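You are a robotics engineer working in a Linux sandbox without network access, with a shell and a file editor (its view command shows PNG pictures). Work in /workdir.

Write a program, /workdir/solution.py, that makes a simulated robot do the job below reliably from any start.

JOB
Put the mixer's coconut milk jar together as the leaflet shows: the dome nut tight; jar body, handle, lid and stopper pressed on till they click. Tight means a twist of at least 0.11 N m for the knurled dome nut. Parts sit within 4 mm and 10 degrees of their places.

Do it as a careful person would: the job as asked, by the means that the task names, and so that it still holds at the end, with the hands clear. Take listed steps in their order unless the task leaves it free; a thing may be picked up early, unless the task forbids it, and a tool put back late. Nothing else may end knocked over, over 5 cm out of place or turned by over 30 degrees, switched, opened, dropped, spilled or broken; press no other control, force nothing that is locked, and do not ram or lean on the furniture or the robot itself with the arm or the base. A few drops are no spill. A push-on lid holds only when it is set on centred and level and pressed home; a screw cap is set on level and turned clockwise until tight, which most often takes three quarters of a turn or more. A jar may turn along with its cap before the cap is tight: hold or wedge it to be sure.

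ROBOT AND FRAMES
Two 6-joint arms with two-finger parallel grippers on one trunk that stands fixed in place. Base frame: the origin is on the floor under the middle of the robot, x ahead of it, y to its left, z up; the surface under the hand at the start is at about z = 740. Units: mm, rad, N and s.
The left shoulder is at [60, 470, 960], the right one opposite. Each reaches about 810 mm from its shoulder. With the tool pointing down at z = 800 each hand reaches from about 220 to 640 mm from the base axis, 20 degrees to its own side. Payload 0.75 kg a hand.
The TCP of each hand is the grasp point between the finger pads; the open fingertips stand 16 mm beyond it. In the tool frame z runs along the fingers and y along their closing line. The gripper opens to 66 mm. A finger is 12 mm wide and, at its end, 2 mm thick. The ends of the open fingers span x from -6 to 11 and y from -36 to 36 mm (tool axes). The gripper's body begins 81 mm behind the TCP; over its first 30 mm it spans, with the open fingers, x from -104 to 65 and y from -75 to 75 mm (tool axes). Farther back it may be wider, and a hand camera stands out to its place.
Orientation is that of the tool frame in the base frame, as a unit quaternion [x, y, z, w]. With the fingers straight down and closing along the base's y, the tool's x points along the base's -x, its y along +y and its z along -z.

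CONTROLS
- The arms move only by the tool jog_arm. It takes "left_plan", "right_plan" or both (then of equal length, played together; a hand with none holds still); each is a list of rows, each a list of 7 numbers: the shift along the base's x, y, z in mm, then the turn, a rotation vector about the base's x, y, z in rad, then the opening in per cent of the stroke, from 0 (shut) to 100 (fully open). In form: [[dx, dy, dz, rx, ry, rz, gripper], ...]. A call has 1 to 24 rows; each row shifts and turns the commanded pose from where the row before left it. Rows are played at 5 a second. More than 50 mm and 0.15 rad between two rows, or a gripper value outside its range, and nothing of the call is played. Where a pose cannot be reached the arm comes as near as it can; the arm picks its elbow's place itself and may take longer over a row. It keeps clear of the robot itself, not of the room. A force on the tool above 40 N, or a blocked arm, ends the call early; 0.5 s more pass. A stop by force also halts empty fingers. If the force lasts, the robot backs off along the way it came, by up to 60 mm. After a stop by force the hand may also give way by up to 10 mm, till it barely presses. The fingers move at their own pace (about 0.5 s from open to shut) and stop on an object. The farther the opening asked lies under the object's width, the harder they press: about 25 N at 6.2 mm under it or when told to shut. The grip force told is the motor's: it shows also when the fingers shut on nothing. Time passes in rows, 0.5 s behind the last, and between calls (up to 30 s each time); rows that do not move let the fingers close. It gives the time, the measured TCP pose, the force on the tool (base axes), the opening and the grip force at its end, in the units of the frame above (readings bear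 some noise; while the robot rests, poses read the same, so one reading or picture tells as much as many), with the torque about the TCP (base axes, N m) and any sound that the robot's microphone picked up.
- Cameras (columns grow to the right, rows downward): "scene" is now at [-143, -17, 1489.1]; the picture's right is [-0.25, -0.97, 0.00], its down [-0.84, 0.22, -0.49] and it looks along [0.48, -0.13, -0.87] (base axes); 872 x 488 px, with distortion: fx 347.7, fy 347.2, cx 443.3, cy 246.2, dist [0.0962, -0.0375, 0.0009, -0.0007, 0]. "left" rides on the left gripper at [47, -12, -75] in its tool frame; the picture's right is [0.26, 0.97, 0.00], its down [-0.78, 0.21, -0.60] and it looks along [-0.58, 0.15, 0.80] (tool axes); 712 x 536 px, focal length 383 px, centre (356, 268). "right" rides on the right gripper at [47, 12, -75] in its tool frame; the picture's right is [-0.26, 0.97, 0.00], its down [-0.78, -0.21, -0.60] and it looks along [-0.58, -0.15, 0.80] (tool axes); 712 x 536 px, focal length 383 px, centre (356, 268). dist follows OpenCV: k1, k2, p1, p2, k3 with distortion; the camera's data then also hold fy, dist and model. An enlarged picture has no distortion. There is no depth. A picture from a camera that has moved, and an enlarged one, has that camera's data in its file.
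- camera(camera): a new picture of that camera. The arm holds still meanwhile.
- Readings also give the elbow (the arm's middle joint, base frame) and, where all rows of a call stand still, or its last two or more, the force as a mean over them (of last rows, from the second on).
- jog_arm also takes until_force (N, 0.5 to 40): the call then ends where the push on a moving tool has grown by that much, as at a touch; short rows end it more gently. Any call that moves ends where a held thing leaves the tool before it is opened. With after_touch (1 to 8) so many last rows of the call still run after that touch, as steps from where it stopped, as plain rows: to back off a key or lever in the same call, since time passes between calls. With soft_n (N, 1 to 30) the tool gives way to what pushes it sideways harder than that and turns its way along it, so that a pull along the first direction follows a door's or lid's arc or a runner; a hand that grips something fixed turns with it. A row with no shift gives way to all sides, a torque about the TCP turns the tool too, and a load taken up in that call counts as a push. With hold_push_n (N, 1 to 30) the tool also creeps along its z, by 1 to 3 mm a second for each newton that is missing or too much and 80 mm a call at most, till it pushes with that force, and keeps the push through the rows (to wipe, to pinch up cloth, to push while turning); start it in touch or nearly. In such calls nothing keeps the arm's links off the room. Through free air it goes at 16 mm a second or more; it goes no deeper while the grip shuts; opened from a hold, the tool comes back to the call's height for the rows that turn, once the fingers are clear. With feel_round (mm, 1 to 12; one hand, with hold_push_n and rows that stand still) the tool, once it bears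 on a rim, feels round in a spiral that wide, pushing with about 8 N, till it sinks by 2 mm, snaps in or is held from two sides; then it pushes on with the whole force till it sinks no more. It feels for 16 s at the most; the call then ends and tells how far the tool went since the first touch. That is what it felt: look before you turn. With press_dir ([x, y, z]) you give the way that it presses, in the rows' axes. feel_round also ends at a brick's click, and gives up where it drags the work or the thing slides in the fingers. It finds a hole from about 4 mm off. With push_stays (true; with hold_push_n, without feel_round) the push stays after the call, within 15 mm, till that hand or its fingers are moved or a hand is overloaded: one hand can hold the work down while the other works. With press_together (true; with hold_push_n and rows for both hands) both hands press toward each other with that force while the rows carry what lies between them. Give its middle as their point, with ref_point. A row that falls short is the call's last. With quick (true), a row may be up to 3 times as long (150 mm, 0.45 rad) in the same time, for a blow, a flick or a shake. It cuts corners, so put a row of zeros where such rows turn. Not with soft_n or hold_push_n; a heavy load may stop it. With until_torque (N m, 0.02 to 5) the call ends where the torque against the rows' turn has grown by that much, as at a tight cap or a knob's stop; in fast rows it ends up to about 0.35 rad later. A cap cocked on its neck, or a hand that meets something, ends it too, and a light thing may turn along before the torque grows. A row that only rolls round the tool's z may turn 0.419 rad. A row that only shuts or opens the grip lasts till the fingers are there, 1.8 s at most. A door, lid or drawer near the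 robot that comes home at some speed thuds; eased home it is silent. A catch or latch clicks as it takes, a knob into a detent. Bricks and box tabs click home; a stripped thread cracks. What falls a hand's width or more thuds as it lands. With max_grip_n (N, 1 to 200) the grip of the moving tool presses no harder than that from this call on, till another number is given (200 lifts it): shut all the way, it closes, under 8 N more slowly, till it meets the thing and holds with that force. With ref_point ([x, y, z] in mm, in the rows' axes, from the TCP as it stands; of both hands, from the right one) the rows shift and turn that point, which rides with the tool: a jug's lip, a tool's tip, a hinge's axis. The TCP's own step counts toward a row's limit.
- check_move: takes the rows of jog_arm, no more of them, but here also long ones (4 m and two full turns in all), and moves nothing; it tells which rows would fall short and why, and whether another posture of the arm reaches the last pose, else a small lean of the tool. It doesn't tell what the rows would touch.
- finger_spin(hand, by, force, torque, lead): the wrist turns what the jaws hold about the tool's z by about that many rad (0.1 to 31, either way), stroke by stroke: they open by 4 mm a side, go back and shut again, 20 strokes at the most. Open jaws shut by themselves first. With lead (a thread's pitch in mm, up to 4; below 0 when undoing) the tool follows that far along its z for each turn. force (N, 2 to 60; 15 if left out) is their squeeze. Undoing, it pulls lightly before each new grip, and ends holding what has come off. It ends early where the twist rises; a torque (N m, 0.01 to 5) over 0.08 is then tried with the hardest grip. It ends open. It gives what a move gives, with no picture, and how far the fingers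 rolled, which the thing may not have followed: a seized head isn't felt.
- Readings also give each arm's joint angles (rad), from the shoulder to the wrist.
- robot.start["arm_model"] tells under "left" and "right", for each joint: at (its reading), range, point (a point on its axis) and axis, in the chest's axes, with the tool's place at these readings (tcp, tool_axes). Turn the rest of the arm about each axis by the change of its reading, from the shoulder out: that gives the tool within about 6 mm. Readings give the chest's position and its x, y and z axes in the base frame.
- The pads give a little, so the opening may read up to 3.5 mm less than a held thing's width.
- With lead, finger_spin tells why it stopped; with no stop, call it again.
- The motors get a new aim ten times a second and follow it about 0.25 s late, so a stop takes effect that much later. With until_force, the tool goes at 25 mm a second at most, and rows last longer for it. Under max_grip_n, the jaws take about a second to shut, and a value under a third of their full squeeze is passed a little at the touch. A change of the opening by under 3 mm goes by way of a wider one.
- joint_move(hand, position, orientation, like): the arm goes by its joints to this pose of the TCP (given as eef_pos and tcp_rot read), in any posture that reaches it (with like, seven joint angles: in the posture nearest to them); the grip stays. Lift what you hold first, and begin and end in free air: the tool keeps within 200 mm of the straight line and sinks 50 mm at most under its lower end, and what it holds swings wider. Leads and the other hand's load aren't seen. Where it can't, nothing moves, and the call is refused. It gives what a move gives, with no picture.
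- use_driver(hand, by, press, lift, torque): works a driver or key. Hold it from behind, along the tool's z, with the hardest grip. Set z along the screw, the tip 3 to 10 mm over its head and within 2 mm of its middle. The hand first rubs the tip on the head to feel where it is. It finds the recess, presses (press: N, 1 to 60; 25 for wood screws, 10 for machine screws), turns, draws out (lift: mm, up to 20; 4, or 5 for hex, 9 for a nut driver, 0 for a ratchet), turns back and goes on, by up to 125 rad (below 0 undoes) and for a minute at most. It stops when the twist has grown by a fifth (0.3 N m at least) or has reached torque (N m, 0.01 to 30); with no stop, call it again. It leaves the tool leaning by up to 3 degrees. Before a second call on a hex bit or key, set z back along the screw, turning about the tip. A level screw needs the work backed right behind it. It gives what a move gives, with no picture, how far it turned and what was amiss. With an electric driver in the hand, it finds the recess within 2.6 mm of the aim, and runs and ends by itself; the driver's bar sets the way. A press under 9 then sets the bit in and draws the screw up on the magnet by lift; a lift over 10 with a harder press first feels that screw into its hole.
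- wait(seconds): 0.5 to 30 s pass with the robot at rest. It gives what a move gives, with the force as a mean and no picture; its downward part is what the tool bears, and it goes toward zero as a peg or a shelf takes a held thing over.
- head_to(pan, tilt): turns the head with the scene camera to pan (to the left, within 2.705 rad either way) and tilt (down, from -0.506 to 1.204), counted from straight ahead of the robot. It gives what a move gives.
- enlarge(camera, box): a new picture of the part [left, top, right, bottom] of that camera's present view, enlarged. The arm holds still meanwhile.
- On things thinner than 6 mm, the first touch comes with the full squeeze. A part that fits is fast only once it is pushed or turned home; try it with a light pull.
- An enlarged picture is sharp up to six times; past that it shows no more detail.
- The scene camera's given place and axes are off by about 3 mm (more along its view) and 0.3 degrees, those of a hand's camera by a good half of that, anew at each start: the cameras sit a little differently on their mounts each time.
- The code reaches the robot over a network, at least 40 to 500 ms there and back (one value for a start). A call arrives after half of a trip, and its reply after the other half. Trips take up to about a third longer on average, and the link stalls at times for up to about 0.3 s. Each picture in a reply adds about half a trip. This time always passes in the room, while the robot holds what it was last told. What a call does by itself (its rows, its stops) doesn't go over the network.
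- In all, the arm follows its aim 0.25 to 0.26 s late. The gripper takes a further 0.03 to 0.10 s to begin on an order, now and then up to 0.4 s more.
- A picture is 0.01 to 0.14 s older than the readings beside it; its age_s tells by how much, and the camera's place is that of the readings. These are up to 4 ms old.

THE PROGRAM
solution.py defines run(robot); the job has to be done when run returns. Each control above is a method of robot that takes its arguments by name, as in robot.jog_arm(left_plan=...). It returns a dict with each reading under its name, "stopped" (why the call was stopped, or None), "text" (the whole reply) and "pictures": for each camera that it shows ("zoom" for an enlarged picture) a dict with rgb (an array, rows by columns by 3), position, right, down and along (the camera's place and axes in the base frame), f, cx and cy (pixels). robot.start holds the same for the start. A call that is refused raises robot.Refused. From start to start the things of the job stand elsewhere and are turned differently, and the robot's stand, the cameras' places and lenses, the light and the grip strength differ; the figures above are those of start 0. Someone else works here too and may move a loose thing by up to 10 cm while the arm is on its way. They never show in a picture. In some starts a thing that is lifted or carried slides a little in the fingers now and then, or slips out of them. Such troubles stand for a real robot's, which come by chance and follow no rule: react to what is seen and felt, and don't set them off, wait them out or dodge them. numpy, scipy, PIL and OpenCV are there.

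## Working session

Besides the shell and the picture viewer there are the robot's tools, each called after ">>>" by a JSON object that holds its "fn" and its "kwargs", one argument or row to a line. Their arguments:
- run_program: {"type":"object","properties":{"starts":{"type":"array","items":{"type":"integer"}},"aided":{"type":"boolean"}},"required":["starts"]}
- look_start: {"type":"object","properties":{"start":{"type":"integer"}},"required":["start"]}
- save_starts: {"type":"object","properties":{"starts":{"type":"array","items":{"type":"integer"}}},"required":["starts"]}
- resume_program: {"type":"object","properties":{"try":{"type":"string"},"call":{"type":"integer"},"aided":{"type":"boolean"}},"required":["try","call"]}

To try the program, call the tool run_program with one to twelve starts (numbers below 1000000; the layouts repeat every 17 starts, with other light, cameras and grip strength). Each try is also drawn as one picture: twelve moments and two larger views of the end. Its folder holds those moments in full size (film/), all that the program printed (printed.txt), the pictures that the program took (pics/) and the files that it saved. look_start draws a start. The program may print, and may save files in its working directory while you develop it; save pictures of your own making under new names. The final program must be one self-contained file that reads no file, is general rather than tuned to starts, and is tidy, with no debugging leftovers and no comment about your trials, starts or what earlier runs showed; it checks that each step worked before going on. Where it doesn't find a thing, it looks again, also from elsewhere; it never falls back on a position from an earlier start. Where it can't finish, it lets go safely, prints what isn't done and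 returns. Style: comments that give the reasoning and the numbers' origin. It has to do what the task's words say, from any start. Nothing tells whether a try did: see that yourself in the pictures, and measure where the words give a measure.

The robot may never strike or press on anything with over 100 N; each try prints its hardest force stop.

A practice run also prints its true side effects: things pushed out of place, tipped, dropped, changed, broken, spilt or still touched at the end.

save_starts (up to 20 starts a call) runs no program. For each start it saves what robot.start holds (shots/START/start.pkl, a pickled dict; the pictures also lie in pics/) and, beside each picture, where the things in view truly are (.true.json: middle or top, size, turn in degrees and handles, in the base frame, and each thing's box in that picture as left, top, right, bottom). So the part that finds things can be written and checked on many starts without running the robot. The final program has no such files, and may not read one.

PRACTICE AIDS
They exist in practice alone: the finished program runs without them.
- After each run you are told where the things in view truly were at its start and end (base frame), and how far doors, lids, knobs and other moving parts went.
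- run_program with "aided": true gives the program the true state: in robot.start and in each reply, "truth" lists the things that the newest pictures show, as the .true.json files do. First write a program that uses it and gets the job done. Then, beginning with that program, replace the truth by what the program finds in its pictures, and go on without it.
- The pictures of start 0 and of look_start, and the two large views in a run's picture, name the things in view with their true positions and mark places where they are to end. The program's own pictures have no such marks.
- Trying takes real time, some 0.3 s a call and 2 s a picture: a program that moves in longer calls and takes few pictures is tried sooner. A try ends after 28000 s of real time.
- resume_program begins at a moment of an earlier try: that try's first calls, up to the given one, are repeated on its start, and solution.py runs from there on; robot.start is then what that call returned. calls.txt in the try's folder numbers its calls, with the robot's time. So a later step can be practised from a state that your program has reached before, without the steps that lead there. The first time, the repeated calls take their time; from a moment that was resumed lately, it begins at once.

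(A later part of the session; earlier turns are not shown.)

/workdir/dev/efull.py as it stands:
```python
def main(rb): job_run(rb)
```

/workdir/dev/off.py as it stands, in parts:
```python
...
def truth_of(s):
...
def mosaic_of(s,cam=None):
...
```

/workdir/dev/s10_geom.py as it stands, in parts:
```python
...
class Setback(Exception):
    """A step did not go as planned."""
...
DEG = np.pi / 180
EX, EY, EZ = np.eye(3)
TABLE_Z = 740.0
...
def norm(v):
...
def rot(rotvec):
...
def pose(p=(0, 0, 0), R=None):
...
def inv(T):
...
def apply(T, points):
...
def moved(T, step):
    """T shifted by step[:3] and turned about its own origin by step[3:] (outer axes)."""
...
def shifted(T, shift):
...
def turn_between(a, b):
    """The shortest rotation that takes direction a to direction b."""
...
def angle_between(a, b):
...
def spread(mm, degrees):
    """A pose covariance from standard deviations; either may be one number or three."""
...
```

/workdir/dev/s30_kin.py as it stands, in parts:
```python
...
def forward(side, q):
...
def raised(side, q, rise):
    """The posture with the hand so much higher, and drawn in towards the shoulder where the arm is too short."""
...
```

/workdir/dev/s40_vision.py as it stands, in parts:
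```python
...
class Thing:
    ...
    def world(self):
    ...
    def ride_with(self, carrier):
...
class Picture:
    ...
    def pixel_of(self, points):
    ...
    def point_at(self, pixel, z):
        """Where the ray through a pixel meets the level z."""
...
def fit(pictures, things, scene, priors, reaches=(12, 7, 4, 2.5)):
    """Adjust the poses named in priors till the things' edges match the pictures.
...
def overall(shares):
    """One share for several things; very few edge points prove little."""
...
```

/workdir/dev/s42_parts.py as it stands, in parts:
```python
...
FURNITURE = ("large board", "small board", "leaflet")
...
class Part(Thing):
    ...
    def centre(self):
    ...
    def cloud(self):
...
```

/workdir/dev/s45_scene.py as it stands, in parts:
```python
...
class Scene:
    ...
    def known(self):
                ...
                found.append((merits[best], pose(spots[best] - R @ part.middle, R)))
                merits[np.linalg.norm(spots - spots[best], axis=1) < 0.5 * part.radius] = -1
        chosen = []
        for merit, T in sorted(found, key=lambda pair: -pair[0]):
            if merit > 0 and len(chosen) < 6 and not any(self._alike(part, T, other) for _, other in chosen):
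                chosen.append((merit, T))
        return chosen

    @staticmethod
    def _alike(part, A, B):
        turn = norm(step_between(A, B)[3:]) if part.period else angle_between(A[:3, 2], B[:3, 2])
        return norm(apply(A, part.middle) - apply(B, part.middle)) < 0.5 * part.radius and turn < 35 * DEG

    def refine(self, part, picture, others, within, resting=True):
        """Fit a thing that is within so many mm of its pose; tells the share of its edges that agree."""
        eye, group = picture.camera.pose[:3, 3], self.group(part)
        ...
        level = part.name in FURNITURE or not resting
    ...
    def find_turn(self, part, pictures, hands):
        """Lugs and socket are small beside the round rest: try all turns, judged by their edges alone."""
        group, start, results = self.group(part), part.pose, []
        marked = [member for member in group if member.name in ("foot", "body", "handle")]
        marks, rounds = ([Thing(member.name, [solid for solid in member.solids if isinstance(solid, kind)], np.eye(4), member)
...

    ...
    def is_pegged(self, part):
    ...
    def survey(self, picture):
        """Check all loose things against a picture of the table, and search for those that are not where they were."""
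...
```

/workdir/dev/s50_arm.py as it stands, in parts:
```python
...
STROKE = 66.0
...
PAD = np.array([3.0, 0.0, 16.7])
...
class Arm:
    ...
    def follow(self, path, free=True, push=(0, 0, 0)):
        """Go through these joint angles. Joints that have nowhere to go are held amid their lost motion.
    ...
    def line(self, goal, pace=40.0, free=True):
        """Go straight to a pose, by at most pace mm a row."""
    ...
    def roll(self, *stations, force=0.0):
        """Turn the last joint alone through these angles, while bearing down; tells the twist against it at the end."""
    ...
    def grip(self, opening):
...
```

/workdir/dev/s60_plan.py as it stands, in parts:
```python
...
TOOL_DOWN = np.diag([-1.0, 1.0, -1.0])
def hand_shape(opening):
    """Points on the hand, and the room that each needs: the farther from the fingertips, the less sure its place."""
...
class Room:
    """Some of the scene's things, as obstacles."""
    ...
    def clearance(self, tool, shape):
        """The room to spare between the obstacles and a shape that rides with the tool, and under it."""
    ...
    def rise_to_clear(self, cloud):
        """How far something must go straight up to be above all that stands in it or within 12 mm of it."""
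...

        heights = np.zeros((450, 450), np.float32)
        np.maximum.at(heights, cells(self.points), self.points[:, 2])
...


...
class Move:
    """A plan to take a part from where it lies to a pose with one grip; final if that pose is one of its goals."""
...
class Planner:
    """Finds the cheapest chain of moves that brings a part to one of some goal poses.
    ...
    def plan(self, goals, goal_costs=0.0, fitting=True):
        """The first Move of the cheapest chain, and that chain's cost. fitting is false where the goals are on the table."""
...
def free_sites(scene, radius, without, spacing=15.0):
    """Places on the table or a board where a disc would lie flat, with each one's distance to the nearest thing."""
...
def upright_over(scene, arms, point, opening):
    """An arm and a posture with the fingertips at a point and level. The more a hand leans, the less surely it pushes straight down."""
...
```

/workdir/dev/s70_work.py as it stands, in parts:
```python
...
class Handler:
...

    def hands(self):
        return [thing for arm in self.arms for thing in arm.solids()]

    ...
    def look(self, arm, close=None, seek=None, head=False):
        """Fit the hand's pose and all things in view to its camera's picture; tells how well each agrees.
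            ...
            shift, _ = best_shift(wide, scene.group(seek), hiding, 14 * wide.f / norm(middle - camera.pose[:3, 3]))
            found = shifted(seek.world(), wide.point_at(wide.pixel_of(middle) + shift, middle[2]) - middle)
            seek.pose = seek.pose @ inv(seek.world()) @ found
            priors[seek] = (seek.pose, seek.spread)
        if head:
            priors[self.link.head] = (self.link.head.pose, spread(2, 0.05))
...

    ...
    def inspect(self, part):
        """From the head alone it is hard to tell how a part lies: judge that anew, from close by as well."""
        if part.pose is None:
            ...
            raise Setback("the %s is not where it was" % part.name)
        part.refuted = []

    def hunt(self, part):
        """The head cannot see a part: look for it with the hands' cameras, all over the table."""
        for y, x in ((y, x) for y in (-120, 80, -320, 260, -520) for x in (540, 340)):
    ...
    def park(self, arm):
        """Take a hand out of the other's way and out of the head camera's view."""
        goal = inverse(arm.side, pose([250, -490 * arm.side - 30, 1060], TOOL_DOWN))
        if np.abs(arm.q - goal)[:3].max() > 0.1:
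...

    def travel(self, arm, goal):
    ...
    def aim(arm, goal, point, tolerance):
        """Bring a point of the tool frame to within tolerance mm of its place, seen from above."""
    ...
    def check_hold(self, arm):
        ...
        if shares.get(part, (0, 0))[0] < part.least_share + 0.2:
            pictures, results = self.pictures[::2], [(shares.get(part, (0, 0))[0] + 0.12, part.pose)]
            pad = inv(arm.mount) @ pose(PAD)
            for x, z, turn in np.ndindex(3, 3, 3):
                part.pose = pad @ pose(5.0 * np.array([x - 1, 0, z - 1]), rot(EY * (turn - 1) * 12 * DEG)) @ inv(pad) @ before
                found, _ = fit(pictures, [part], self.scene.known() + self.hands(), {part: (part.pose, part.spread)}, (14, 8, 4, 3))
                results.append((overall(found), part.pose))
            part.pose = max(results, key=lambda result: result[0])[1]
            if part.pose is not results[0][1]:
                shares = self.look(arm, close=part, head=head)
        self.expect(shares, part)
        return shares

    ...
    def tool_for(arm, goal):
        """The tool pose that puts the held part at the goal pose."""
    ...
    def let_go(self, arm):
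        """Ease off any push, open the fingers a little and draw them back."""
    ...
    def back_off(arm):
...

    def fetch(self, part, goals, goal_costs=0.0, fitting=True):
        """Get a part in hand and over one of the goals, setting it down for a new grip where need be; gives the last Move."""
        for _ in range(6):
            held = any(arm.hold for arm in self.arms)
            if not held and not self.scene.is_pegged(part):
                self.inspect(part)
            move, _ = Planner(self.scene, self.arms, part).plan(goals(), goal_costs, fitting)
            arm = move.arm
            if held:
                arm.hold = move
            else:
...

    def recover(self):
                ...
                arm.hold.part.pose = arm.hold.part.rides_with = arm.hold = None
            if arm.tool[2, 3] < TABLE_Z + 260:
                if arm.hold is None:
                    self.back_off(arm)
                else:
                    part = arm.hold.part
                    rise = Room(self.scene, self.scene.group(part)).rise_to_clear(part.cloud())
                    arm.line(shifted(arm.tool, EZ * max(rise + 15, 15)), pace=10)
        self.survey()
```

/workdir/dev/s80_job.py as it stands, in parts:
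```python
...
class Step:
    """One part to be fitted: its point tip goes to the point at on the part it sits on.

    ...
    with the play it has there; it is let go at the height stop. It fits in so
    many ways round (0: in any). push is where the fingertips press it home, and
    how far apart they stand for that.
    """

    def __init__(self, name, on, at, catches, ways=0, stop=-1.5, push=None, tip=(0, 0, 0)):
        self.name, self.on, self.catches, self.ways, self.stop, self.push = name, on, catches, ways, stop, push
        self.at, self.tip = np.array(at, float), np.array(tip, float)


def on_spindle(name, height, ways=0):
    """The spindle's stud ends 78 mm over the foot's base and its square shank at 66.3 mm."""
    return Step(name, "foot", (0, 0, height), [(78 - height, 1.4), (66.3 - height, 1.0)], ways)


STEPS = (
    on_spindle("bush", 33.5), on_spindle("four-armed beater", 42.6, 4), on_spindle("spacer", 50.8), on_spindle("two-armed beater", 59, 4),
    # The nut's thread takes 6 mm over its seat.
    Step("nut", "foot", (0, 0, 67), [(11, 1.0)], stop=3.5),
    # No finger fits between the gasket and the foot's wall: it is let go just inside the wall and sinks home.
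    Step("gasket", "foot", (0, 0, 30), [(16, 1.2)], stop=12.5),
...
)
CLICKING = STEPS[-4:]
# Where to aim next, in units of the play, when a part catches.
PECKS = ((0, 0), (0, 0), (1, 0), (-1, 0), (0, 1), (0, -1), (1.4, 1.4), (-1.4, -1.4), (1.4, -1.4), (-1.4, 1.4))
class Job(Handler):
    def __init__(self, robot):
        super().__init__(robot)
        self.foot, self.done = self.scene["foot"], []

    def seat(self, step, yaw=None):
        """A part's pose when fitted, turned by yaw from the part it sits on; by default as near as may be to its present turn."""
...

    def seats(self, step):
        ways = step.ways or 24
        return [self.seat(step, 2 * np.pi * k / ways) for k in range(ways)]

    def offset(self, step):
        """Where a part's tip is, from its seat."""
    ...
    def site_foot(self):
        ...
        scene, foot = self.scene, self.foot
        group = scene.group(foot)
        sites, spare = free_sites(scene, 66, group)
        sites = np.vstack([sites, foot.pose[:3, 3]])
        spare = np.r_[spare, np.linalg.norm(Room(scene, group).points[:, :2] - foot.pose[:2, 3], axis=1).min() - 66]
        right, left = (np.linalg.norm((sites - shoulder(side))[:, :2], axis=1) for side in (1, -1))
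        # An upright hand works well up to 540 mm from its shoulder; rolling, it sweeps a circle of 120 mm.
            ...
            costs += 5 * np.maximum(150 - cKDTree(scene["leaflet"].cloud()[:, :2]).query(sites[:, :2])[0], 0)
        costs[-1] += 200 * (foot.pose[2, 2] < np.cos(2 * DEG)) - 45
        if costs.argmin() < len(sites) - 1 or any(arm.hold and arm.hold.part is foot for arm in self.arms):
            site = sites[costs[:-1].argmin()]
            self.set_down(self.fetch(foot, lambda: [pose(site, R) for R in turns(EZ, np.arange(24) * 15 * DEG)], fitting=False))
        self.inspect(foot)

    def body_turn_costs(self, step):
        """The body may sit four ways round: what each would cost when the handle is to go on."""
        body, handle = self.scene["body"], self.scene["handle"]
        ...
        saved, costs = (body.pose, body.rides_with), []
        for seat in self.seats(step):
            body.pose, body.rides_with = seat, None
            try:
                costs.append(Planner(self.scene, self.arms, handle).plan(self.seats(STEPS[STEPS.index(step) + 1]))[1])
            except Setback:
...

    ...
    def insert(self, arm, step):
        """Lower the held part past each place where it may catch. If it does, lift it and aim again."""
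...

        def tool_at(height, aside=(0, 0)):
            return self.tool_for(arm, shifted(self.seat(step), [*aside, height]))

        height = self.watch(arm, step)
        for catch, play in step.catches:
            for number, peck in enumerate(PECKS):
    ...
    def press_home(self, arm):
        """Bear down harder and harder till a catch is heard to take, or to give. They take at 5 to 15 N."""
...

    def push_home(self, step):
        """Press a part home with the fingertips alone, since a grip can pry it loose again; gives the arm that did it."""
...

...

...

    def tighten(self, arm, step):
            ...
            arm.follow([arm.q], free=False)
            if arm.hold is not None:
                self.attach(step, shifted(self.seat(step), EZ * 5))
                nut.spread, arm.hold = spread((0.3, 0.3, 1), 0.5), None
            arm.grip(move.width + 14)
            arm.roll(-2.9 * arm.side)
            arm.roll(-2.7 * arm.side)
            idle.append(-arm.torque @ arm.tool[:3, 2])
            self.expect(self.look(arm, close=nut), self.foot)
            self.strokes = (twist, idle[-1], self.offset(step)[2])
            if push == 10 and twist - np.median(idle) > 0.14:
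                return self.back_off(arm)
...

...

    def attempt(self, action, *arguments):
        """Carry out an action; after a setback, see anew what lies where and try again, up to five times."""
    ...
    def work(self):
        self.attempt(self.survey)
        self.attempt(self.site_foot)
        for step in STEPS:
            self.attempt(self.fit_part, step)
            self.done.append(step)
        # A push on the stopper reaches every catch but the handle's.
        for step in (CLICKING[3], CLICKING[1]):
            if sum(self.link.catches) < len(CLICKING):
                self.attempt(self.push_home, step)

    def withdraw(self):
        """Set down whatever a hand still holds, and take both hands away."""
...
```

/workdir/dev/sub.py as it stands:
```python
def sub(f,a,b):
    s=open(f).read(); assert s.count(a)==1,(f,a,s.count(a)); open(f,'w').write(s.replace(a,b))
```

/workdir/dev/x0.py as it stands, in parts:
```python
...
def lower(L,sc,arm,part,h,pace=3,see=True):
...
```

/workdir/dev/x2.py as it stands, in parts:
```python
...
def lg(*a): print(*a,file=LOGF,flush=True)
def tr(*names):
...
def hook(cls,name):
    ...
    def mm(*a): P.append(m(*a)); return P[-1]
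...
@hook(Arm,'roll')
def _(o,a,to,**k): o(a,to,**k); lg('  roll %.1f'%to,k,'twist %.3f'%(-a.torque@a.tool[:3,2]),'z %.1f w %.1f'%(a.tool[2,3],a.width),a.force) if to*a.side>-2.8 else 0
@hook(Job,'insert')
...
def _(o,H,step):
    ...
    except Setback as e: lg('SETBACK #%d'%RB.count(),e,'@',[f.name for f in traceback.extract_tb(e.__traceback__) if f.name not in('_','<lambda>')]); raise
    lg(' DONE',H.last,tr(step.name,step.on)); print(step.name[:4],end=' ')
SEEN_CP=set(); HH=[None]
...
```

```bash
cd /workdir/dev; python3 - <<'E'
exec(open('/workdir/dev/sub.py').read())
sub('s45_scene.py','''marked = [member for member in group if member.name in ("foot", "body", "handle")]''','''marked = [member for member in self.group(part) if member.period]''')
sub('s45_scene.py','''        group, start, results = self.group(part), part.pose, []
''','''        start, results = part.pose, []
''')
f='s70_work.py'
sub(f,'''            found = shifted(seek.world(), wide.point_at(wide.pixel_of(middle) + shift, middle[2]) - middle)
            seek.pose = seek.pose @ inv(seek.world()) @ found
            priors[seek] = (seek.pose, seek.spread)
''','''            found = shifted(seek.world(), wide.point_at(wide.pixel_of(middle) + shift, middle[2]) - middle)
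            self.reconsider(seek, [seek.pose @ inv(seek.world()) @ found], pictures, 0.03)
            priors[seek] = (seek.pose, seek.spread)
''')
sub(f,'''    @staticmethod
    def expect(shares, part):''','''    def reconsider(self, part, starts, pictures, lead=0.12):
        """Fit a part from its pose and from some others; tells whether one of those agreed better by lead, and was taken."""
        results = []
        for part.pose in [part.pose] + starts:
            shares, _ = fit(pictures, self.scene.group(part), self.scene.known() + self.hands(),
                            {part: (part.pose, part.spread)}, (14, 8, 4, 3))
            results.append((overall(shares) + lead * (not results), part.pose))
        part.pose = max(results, key=lambda result: result[0])[1]
        return part.pose is not results[0][1]

    @staticmethod
    def expect(shares, part):''')
sub(f,'''            pictures, results = self.pictures[::2], [(shares.get(part, (0, 0))[0] + 0.12, part.pose)]
            pad = inv(arm.mount) @ pose(PAD)
            for x, z, turn in np.ndindex(3, 3, 3):
                part.pose = pad @ pose(5.0 * np.array([x - 1, 0, z - 1]), rot(EY * (turn - 1) * 12 * DEG)) @ inv(pad) @ before
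                found, _ = fit(pictures, [part], self.scene.known() + self.hands(), {part: (part.pose, part.spread)}, (14, 8, 4, 3))
                results.append((overall(found), part.pose))
            part.pose = max(results, key=lambda result: result[0])[1]
            if part.pose is not results[0][1]:
                shares = self.look(arm, close=part, head=head)
''','''            pad = inv(arm.mount) @ pose(PAD)
            slides = [pose((x, 0, z), rot(EY * turn * DEG)) for x in (-5, 0, 5) for z in (-5, 0, 5) for turn in (-12, 0, 12)]
            if self.reconsider(part, [pad @ slide @ inv(pad) @ before for slide in slides], self.pictures[::2]):
                shares = self.look(arm, close=part, head=head)
''')
sub(f,'''        """From the head alone it is hard to tell how a part lies: judge that anew, from close by as well."""''',
'''        """From the head alone it is hard to tell how a part lies: judge that anew, from close by as well. Gives the arm that looked."""''')
sub(f,'''        part.refuted = []

''','''        part.refuted = []
        return arm

''')
sub(f,'pose([250, -490 * arm.side - 30, 1060], TOOL_DOWN)','pose([340, -490 * arm.side - 30, 1060], TOOL_DOWN)')
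sub(f,'''    def hands(self):''','''    def holding(self):
        return any(arm.hold for arm in self.arms)

    def hands(self):''')
sub(f,'''    def fetch(self, part, goals, goal_costs=0.0, fitting=True):
        """Get a part in hand and over one of the goals, setting it down for a new grip where need be; gives the last Move."""
        for _ in range(6):
            held = any(arm.hold for arm in self.arms)
            if not held and not self.scene.is_pegged(part):
                self.inspect(part)
            move, _ = Planner(self.scene, self.arms, part).plan(goals(), goal_costs, fitting)
            arm = move.arm
            if held:
''','''    def fetch(self, part, goals, goal_costs=0.0, fitting=True, seen=False):
        """Get a part in hand and over one of the goals, setting it down for a new grip where need be; gives the last Move."""
        for _ in range(7):
            if not (seen or self.holding() or self.scene.is_pegged(part)):
                self.inspect(part)
            move, _ = Planner(self.scene, self.arms, part).plan(goals(), goal_costs, fitting)
            arm, seen = move.arm, False
            if self.holding():
''')
sub(f,'''            if arm.tool[2, 3] < TABLE_Z + 260:
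                if arm.hold is None:
                    self.back_off(arm)
                else:
                    part = arm.hold.part
                    rise = Room(self.scene, self.scene.group(part)).rise_to_clear(part.cloud())
                    arm.line(shifted(arm.tool, EZ * max(rise + 15, 15)), pace=10)
        self.survey()''','''            if arm.hold is not None:
                part = arm.hold.part
                rise = Room(self.scene, self.scene.group(part)).rise_to_clear(part.cloud()) + 15
                if rise > 5:
                    arm.line(shifted(arm.tool, EZ * rise), pace=10)
            elif min(Room(self.scene).clearance(arm.tool, hand_shape(arm.width))) < 18:
                if arm.opening < arm.width - 1:
                    arm.grip(min(arm.width + 12, STROKE))
                self.back_off(arm)
        self.survey()''')
sub('s60_plan.py','heights = np.zeros((450, 450), np.float32)','heights = np.full((450, 450), TABLE_Z, np.float32)')

f='s80_job.py'
s=open(f).read()
a=s.index('    def push_home(self, step):'); b=s.index('    def attempt(self, action')
s=s[:a]+'''    def hover(self, step):
        """Bring a hand's fingertips level over the spot where they work on a part; gives the arm, and its pose for each height over that."""
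        part, (spot, opening) = self.scene[step.name], step.touch
        arm, q = upright_over(self.scene, self.arms, apply(part.world(), spot) + EZ * 25, opening)
        arm.opening, R = opening, forward(arm.side, q)[:3, :3]

        def above(height):
            return pose(apply(part.world(), spot) + EZ * height - R @ PAD, R)

        self.travel(arm, raised(arm.side, q, 30))
        self.expect(self.look(arm, close=part, head=True), part)
        arm.line(above(18 if step is NUT else 12))
        return arm, above

    def push_home(self, step):
        """Press a part home with the fingertips alone, since a grip can pry it loose again; gives the arm that did it."""
        arm, above = self.hover(step)
        self.expect(self.look(arm), self.scene[step.name])
        self.aim(arm, above(12), PAD, 1.0)
        arm.line(above(0), pace=4, free=False)
        self.press_home(arm)
        self.back_off(arm)
        return arm

    def tighten(self, arm):
        """Run the nut down, nearly a turn with each grip, till the twist has risen."""
        foot, (spot, opening), idle = self.foot, NUT.touch, []
        pad = np.array([0.5, 0, PAD[2]])
        for stroke in range(14):
            if arm.hold is None:
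                # With open fingers the twist that is read is the wrist's own friction.
                idle.append(arm.roll(-2.9 * arm.side, -2.7 * arm.side))
                self.expect(self.look(arm, seek=foot), foot)
                R = turn_between(arm.tool[:3, 2], -EZ) @ arm.tool[:3, :3]
                self.aim(arm, pose(apply(foot.world(), NUT.at + spot) - R @ pad, R), pad, 1.0)
                arm.grip(0)
            else:
                self.attach(NUT, 5)
                arm.hold, self.scene["nut"].spread = None, spread((0.3, 0.3, 1), 0.5)
            # The first 4 strokes cannot reach the seat. After them, bearing down keeps the foot from turning along too soon.
            before, push = apply(arm.tool, pad), 3 if stroke < 4 else max(10, 1.3 * stroke)
            twist = arm.roll(2.8 * arm.side, force=push)
            foot.pose = shifted(foot.pose, (apply(arm.tool, pad) - before) * [1, 1, 0])
            arm.follow([arm.q], free=False)
            arm.grip(opening)
            if stroke >= 4 and twist - np.median(idle) > TIGHT:
                self.back_off(arm)
                # Once the nut is tight, the foot turns along.
                self.look(arm, close=foot, seek=foot, head=True)
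                return self.scene.find_turn(foot, self.pictures, self.hands())
        raise Setback("the nut does not come tight")

    def attach(self, step, height=0.0):
        """Take a part to be so high over the seat that it was brought to."""
        part = self.scene[step.name]
        part.pose, part.rides_with, part.spread = shifted(self.brought[step], EZ * height), self.foot, spread(0.7, 1)

    def misfit(self, arm, step):
        """Look for a part in its seat, and where it may have caught over it. Tells how many mm it is off; inf if it is not on the jar."""
        part = self.scene[step.name]
        before = None if part.pose is None else part.world()
        self.attach(step)
        part.spread = spread((1.5, 1.5, 4), 4)
        share = self.look(arm, close=part, head=True).get(part, (0, 0))[0]
        if share < part.least_share + 0.2:
            starts = [shifted(self.brought[step], EZ * height) @ pose(R=rot(EZ * turn * DEG))
                      for height in [5] + [catch for catch, _ in step.catches] for turn in ((0, -20, 20) if step.ways == 4 else (0,))]
            if self.reconsider(part, starts, self.pictures[::2]):
                share = self.look(arm, close=part, head=True).get(part, (0, 0))[0]
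        if share < 0.7 * part.least_share:
            part.pose, part.rides_with = before, None
            return np.inf
        part.spread = spread(0.7, 1)
        # The tilt is counted so that 7 degrees weigh as much as 3.5 mm.
        return max(norm(self.offset(step)), 0.5 * angle_between(part.world()[:3, 2], EZ) / DEG)

    def clicked(self, step):
        catches = self.link.catches
        return step in CLICKING and (sum(catches) > 0 if step is BODY else 1 in catches[self.heard_before:])

    def put_on(self, step, seen):
        """Fetch a part and lower it into its seat; gives the arm that did it."""
        part = self.scene[step.name]
        if seen:
            part.ride_with(None)
        costs = self.body_turn_costs() if step is BODY else 0.0
        arm = self.fetch(part, lambda: self.goals(step), costs, seen=seen).arm
        self.brought[step] = inv(self.foot.world()) @ self.seat(step)
        self.insert(arm, step)
        if step is BODY and not self.clicked(step):
            self.press_home(arm)
        if step is not NUT:
            self.let_go(arm)
        return arm

    def fit_part(self, step):
        # An earlier try may have left the part on the jar.
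        left_on, misfit = step in self.brought and not self.holding(), np.inf
        if left_on or self.foot.pose is None:
            arm = self.inspect(self.foot)
            misfit = self.misfit(arm, step) if left_on else np.inf
        # What has clicked must stay, and so must the nut on its thread: to take it again would lift the whole jar.
        if self.clicked(step) and left_on:
            self.attach(step)
        elif misfit > (NEARLY if step.touch else SEATED) or step is BODY:
            arm = self.put_on(step, np.isfinite(misfit))
        elif step is NUT:
            arm, _ = self.hover(step)
        if step is NUT:
            self.tighten(arm)
        elif step.touch:
            if not self.clicked(step) and self.misfit(arm, step) > NEARLY:
                raise Setback("the %s is not in its seat" % step.name)
            self.attach(step, 0 if self.clicked(step) else 2)
            # A catch lower down that has come loose is pressed home again along with this one.
            for _ in range(3):
                if sum(self.link.catches) <= CLICKING.index(step):
                    arm = self.push_home(step)
        if self.misfit(arm, step) > SEATED:
            if not self.clicked(step):
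                raise Setback("the %s is not in its seat" % step.name)
            self.attach(step)
        if step in CLICKING and not self.clicked(step):
            raise Setback("the %s does not click home" % step.name)

'''+s[b:]
open(f,'w').write(s)
sub(f,'''    many ways round (0: in any). push is where the fingertips press it home, and
    how far apart they stand for that.''','''    many ways round (0: in any). touch is where the fingertips press it home or
    turn it, and how far apart they stand to begin with.''')
sub(f,'stop=-1.5, push=None, tip','stop=-1.5, touch=None, tip')
sub(f,'self.stop, self.push = name, on, catches, ways, stop, push','self.stop, self.touch = name, on, catches, ways, stop, touch')
s=open(f).read().replace(' push=((',' touch=(('); open(f,'w').write(s)
sub(f,'[(11, 1.0)], stop=3.5),','[(11, 1.0)], stop=3.5, touch=((0, 0, 6), 39)),')
sub(f,'''    """The spindle's stud ends 78 mm over the foot's base and its square shank at 66.3 mm."""
    return Step(name, "foot", (0, 0, height), [(78 - height, 1.4), (66.3 - height, 1.0)], ways)''',
'''    """The spindle's stud ends 78 mm over the foot's base and its square shank at 66.3 mm; a square hole takes it 3 mm lower."""
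    return Step(name, "foot", (0, 0, height), [(78 - height, 1.4), ((63.3 if ways else 66.3) - height, 1.0)], ways)''')
sub(f,'''CLICKING = STEPS[-4:]
''','''NUT, BODY, HANDLE, STOPPER, CLICKING = STEPS[4], STEPS[7], STEPS[8], STEPS[10], STEPS[7:]
# A part is in its seat within so many mm, and near enough to be pressed or turned home within so many.
SEATED, NEARLY = 3.5, 7.0
# The job asks for 0.11 N m; the rest covers the reading's noise.
TIGHT = 0.14
''')
sub(f,'''        self.foot, self.done = self.scene["foot"], []
''','''        self.foot, self.site, self.done = self.scene["foot"], np.zeros(3), []
        # For each step that has got so far, the seat that its part was brought to, in the foot's frame.
        self.brought = {}
        # How many catches had been heard when the present step began.
        self.heard_before = 0
''')
sub(f,'''    def seats(self, step):
        ways = step.ways or 24
        return [self.seat(step, 2 * np.pi * k / ways) for k in range(ways)]
''','''    def goals(self, step):
        """The poses in which a hand may let go of a part."""
        ways = step.ways or 24
        return [shifted(self.seat(step, 2 * np.pi * k / ways), EZ * max(step.stop - 1, 0)) for k in range(ways)]
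''')
sub(f,'''        group = scene.group(foot)
        sites, spare = free_sites(scene, 66, group)
        sites = np.vstack([sites, foot.pose[:3, 3]])
        spare = np.r_[spare, np.linalg.norm(Room(scene, group).points[:, :2] - foot.pose[:2, 3], axis=1).min() - 66]
''','''        if foot.pose is None:
            self.inspect(foot)
        group, here = scene.group(foot), foot.world()
        if norm(here[:3, 3] - self.site) < 30 and not self.holding():
            return
        sites, spare = free_sites(scene, 66, group)
        sites = np.vstack([sites, here[:3, 3]])
        spare = np.r_[spare, np.linalg.norm(Room(scene, group).points[:, :2] - here[:2, 3], axis=1).min() - 66]
''')
sub(f,'''        costs[-1] += 200 * (foot.pose[2, 2] < np.cos(2 * DEG)) - 45
        if costs.argmin() < len(sites) - 1 or any(arm.hold and arm.hold.part is foot for arm in self.arms):
''','''        costs[-1] += 1000 * (self.holding() or here[2, 2] < np.cos(2 * DEG) or here[0, 3] < scene.edge + 66) - 45
        if costs.argmin() < len(sites) - 1:
''')
sub(f,'''            site = sites[costs[:-1].argmin()]''','''            site = sites[costs.argmin()]''')
sub(f,'''        self.inspect(foot)

    def body_turn_costs(self, step):''','''        self.inspect(foot)
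        self.site = foot.pose[:3, 3]

    def body_turn_costs(self):''')
sub(f,'for seat in self.seats(step):','for seat in self.goals(BODY):')
sub(f,'self.seats(STEPS[STEPS.index(step) + 1])','self.goals(HANDLE)')
sub(f,'''        def tool_at(height, aside=(0, 0)):
            return self.tool_for(arm, shifted(self.seat(step), [*aside, height]))
''','''        def tool_at(height, aside=(0, 0)):
            # A beater that catches may also be turned amiss.
            turn = 8 * DEG * (aside[0] + aside[1]) * ("beater" in step.name)
            return self.tool_for(arm, moved(self.seat(step), np.array([*aside, height, 0, 0, turn])))
''')
sub(f,'''        self.attempt(self.site_foot)
        for step in STEPS:
            self.attempt(self.fit_part, step)
            self.done.append(step)
        # A push on the stopper reaches every catch but the handle's.
        for step in (CLICKING[3], CLICKING[1]):''','''        for step in STEPS:
            # Till the gasket is in, the foot can be taken by its wall.
            if len(self.done) <= 5:
                self.attempt(self.site_foot)
            self.heard_before = len(self.link.catches)
            self.attempt(self.fit_part, step)
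            self.done.append(step)
        # A push on the stopper reaches every catch but the handle's.
        for step in (STOPPER, HANDLE):''')
f='x2.py'
sub(f,'''def _(o,a,to,**k): o(a,to,**k); lg('  roll %.1f'%to,k,'twist %.3f'%(-a.torque@a.tool[:3,2]),'z %.1f w %.1f'%(a.tool[2,3],a.width),a.force) if to*a.side>-2.8 else 0''',
'''def _(o,a,*to,**k): t=o(a,*to,**k); lg('  roll',k,'twist %.3f'%t,'z %.1f w %.1f'%(a.tool[2,3],a.width),a.force); return t
@hook(Job,'misfit')
def _(o,H,a,s): m=o(H,a,s); lg(' MISFIT %.1f'%m); return m''')
sub(f,"lg(' DONE',H.last,tr(step.name,step.on))","lg(' DONE',tr(step.name,step.on))")
E
cat > sv.py <<'E'
exec(open('/workdir/dev/off.py').read())
O={}
for s in range(17,34):
    sc=Scene(); sc.survey(mosaic_of(s)); O[s]=(sc.edge,{n:p.pose for n,p in sc.parts.items()})
    T=truth_of(s); print(s,[ (n,int(norm(p.centre()-T[n]['centre'])),int(angle_between(p.pose[:3,2],EZ)/DEG),T[n]['tilt']) if p.pose is not None else (n,None) for n,p in sc.parts.items() if n in T and n not in FURNITURE and (p.pose is None or norm(p.centre()-T[n]['centre'])>12 or abs(angle_between(p.pose[:3,2],EZ)/DEG-T[n]['tilt'])>15)],flush=True)
pickle.dump(O,open('/workdir/dev/scenes.pkl','wb'))
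E
OMP_NUM_THREADS=1 timeout 570 python3 sv.py
```

```text
17 []
18 []
19 [('nut', 9, 0, 86)]
20 []
21 []
22 [('sleeve', 19, 0, 0)]
23 []
24 [('nut', 8, 0, 180)]
25 []
26 []
27 []
28 []
29 []
```

```bash
cd /workdir/dev; ls -la; cat mk.sh; wc -l s*.py harness.py x2.py efull.py; ps aux | grep python | head
```

```text
total 39416
drwxr-xr-x 3 agent agent     4096 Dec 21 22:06 .
drwxr-xr-x 8 agent agent     4096 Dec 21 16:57 ..
-rw-r--r-- 1 agent agent     1293 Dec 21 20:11 b1.py
-rw-r--r-- 1 agent agent     3058 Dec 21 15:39 base.py
-rw-r--r-- 1 agent agent     1698 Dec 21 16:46 c1.py
-rw-r--r-- 1 agent agent      699 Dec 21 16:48 c2.py
-rw-r--r-- 1 agent agent   239246 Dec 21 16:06 cal_007_start0.pkl
-rw-r--r-- 1 agent agent   244698 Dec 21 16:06 cal_007_start17.pkl
-rw-r--r-- 1 agent agent     1031 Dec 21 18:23 d1.py
-rw-r--r-- 1 agent agent      650 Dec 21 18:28 d2.py
-rw-r--r-- 1 agent agent      654 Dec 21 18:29 d3.py
-rw-r--r-- 1 agent agent      170 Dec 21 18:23 dall.sh
-rw-r--r-- 1 agent agent     2126 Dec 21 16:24 dbg.py
-rw-r--r-- 1 agent agent      765 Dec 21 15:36 e1.py
-rw-r--r-- 1 agent agent      835 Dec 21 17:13 e10.py
-rw-r--r-- 1 agent agent     1649 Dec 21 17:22 e11.py
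-rw-r--r-- 1 agent agent      526 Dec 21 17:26 e12.py
-rw-r--r-- 1 agent agent     1347 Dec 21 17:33 e13.py
-rw-r--r-- 1 agent agent     1260 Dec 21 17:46 e14.py
-rw-r--r-- 1 agent agent     1232 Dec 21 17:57 e15.py
-rw-r--r-- 1 agent agent     1032 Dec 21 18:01 e16.py
-rw-r--r-- 1 agent agent     1290 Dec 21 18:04 e17.py
-rw-r--r-- 1 agent agent     1210 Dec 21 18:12 e18.py
-rw-r--r-- 1 agent agent      481 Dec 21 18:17 e19.py
-rw-r--r-- 1 agent agent     1363 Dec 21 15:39 e2.py
-rw-r--r-- 1 agent agent     3287 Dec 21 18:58 e20.py
-rw-r--r-- 1 agent agent     1284 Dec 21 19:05 e21.py
-rw-r--r-- 1 agent agent       94 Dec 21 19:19 e22.py
-rw-r--r-- 1 agent agent       77 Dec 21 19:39 e23.py
-rw-r--r-- 1 agent agent     1387 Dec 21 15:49 e3.py
-rw-r--r-- 1 agent agent      738 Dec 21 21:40 e30.py
-rw-r--r-- 1 agent agent     1615 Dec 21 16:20 e4.py
-rw-r--r-- 1 agent agent      473 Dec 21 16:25 e5.py
-rw-r--r-- 1 agent agent     1145 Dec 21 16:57 e6.py
-rw-r--r-- 1 agent agent      853 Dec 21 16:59 e7.py
-rw-r--r-- 1 agent agent      983 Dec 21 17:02 e8.py
-rw-r--r-- 1 agent agent     1337 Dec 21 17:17 e9.py
-rw-r--r-- 1 agent agent       26 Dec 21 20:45 efull.py
-rw-r--r-- 1 agent agent     1140 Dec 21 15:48 g1.py
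-rw-r--r-- 1 agent agent     1235 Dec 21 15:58 g2.py
-rw-r--r-- 1 agent agent     7442 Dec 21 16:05 g3.pkl
-rw-r--r-- 1 agent agent     1949 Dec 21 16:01 g3.py
-rw-r--r-- 1 agent agent     1498 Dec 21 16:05 g4.py
-rw-r--r-- 1 agent agent     4297 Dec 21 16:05 gfit_shapes.py
-rw-r--r-- 1 agent agent      249 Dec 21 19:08 h1.py
-rw-r--r-- 1 agent agent     1977 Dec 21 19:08 h2.py
-rw-r--r-- 1 agent agent      739 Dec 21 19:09 h3.py
-rw-r--r-- 1 agent agent     2371 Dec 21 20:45 harness.py
-rw-r--r-- 1 agent agent     1492 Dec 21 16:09 k1.py
-rw-r--r-- 1 agent agent     2009 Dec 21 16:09 k2.py
-rw-r--r-- 1 agent agent      805 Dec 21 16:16 k3.py
-rw-r--r-- 1 agent agent      598 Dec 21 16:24 k4.py
-rw-r--r-- 1 agent agent      473 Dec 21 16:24 k5.py
-rw-r--r-- 1 agent agent     1277 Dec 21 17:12 k6.py
-rw-r--r-- 1 agent agent     1697 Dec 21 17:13 k7.py
-rw-r--r-- 1 agent agent      771 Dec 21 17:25 k8.py
-rw-r--r-- 1 agent agent     1062 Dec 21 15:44 kin0.py
-rw-r--r-- 1 agent agent      792 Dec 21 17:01 lg.py
-rw-r--r-- 1 agent agent      744 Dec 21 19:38 lgv.py
-rwxr-xr-x 1 agent agent      121 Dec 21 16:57 mk.sh
-rwxr-xr-x 1 agent agent      158 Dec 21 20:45 mon.sh
-rw-r--r-- 1 agent agent     1231 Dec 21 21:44 n1.py
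-rw-r--r-- 1 agent agent     1813 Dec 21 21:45 n2.py
-rw-r--r-- 1 agent agent     1564 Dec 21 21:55 n3.py
-rw-r--r-- 1 agent agent 39237633 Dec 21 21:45 nuts.pkl
-rw-r--r-- 1 agent agent      581 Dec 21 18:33 o1.txt
-rw-r--r-- 1 agent agent      415 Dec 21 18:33 o2.txt
-rw-r--r-- 1 agent agent     1068 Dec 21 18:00 off.py
drwxr-xr-x 2 agent agent     4096 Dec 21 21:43 old
-rw-r--r-- 1 agent agent      267 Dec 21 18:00 p1.py
-rw-r--r-- 1 agent agent      765 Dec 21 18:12 p2.py
-rw-r--r-- 1 agent agent      505 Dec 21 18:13 p3.py
-rw-r--r-- 1 agent agent      375 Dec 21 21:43 r1.py
-rw-r--r-- 1 agent agent      319 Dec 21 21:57 r2.py
-rw-r--r-- 1 agent agent     2362 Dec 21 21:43 rp.py
-rw-r--r-- 1 agent agent     2830 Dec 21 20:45 s10_geom.py
-rw-r--r-- 1 agent agent     8916 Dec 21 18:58 s20_solids.py
-rw-r--r-- 1 agent agent     3785 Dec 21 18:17 s30_kin.py
-rw-r--r-- 1 agent agent    14106 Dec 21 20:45 s40_vision.py
-rw-r--r-- 1 agent agent     6574 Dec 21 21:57 s42_parts.py
-rw-r--r-- 1 agent agent    16978 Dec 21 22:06 s45_scene.py
-rw-r--r-- 1 agent agent     9952 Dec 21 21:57 s50_arm.py
-rw-r--r-- 1 agent agent     4443 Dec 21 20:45 s55_link.py
-rw-r--r-- 1 agent agent    18898 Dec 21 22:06 s60_plan.py
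-rw-r--r-- 1 agent agent    12929 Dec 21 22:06 s70_work.py
-rw-r--r-- 1 agent agent    16917 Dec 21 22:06 s80_job.py
-rw-r--r-- 1 agent agent     7553 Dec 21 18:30 sc17.pkl
-rw-r--r-- 1 agent agent     7553 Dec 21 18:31 sc18.pkl
-rw-r--r-- 1 agent agent     7553 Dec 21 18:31 sc19.pkl
-rw-r--r-- 1 agent agent     7072 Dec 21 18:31 sc20.pkl
-rw-r--r-- 1 agent agent     7072 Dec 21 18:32 sc21.pkl
-rw-r--r-- 1 agent agent     7553 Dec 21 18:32 sc22.pkl
-rw-r--r-- 1 agent agent     7553 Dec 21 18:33 sc23.pkl
-rw-r--r-- 1 agent agent     7553 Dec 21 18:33 sc24.pkl
-rw-r--r-- 1 agent agent     7553 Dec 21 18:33 sc25.pkl
-rw-r--r-- 1 agent agent     7553 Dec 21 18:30 sc26.pkl
-rw-r--r-- 1 agent agent     7553 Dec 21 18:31 sc27.pkl
-rw-r--r-- 1 agent agent     7553 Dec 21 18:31 sc28.pkl
-rw-r--r-- 1 agent agent     7553 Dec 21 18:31 sc29.pkl
-rw-r--r-- 1 agent agent     7553 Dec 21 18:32 sc30.pkl
-rw-r--r-- 1 agent agent     7553 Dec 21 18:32 sc31.pkl
-rw-r--r-- 1 agent agent     7553 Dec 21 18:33 sc32.pkl
-rw-r--r-- 1 agent agent     7553 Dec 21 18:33 sc33.pkl
-rw-r--r-- 1 agent agent     3606 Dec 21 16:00 sfit.py
-rw-r--r-- 1 agent agent      111 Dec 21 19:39 sub.py
-rw-r--r-- 1 agent agent      567 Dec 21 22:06 sv.py
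-rw-r--r-- 1 agent agent      729 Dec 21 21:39 t1.py
-rw-r--r-- 1 agent agent     1598 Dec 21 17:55 top.py
-rw-r--r-- 1 agent agent      648 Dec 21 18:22 v1.py
-rw-r--r-- 1 agent agent     7506 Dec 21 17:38 x0.py
-rw-r--r-- 1 agent agent     4922 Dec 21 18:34 x1.py
-rw-r--r-- 1 agent agent     5070 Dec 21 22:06 x2.py
#!/bin/bash
cd /workdir/dev; cat s[0-9][0-9]_*.py harness.py "$@" > ../solution.py; python3 -m py_compile ../solution.py
   113 s10_geom.py
   164 s20_solids.py
    74 s30_kin.py
   260 s40_vision.py
   104 s42_parts.py
   262 s45_scene.py
   178 s50_arm.py
    87 s55_link.py
   330 s60_plan.py
   271 s70_work.py
   331 s80_job.py
    62 sfit.py
     2 sub.py
     6 sv.py
    48 harness.py
    81 x2.py
     1 efull.py
  2374 total
agent     5799  0.0  0.0   4320  2668 ?        S    22:16   0:00 grep python
```

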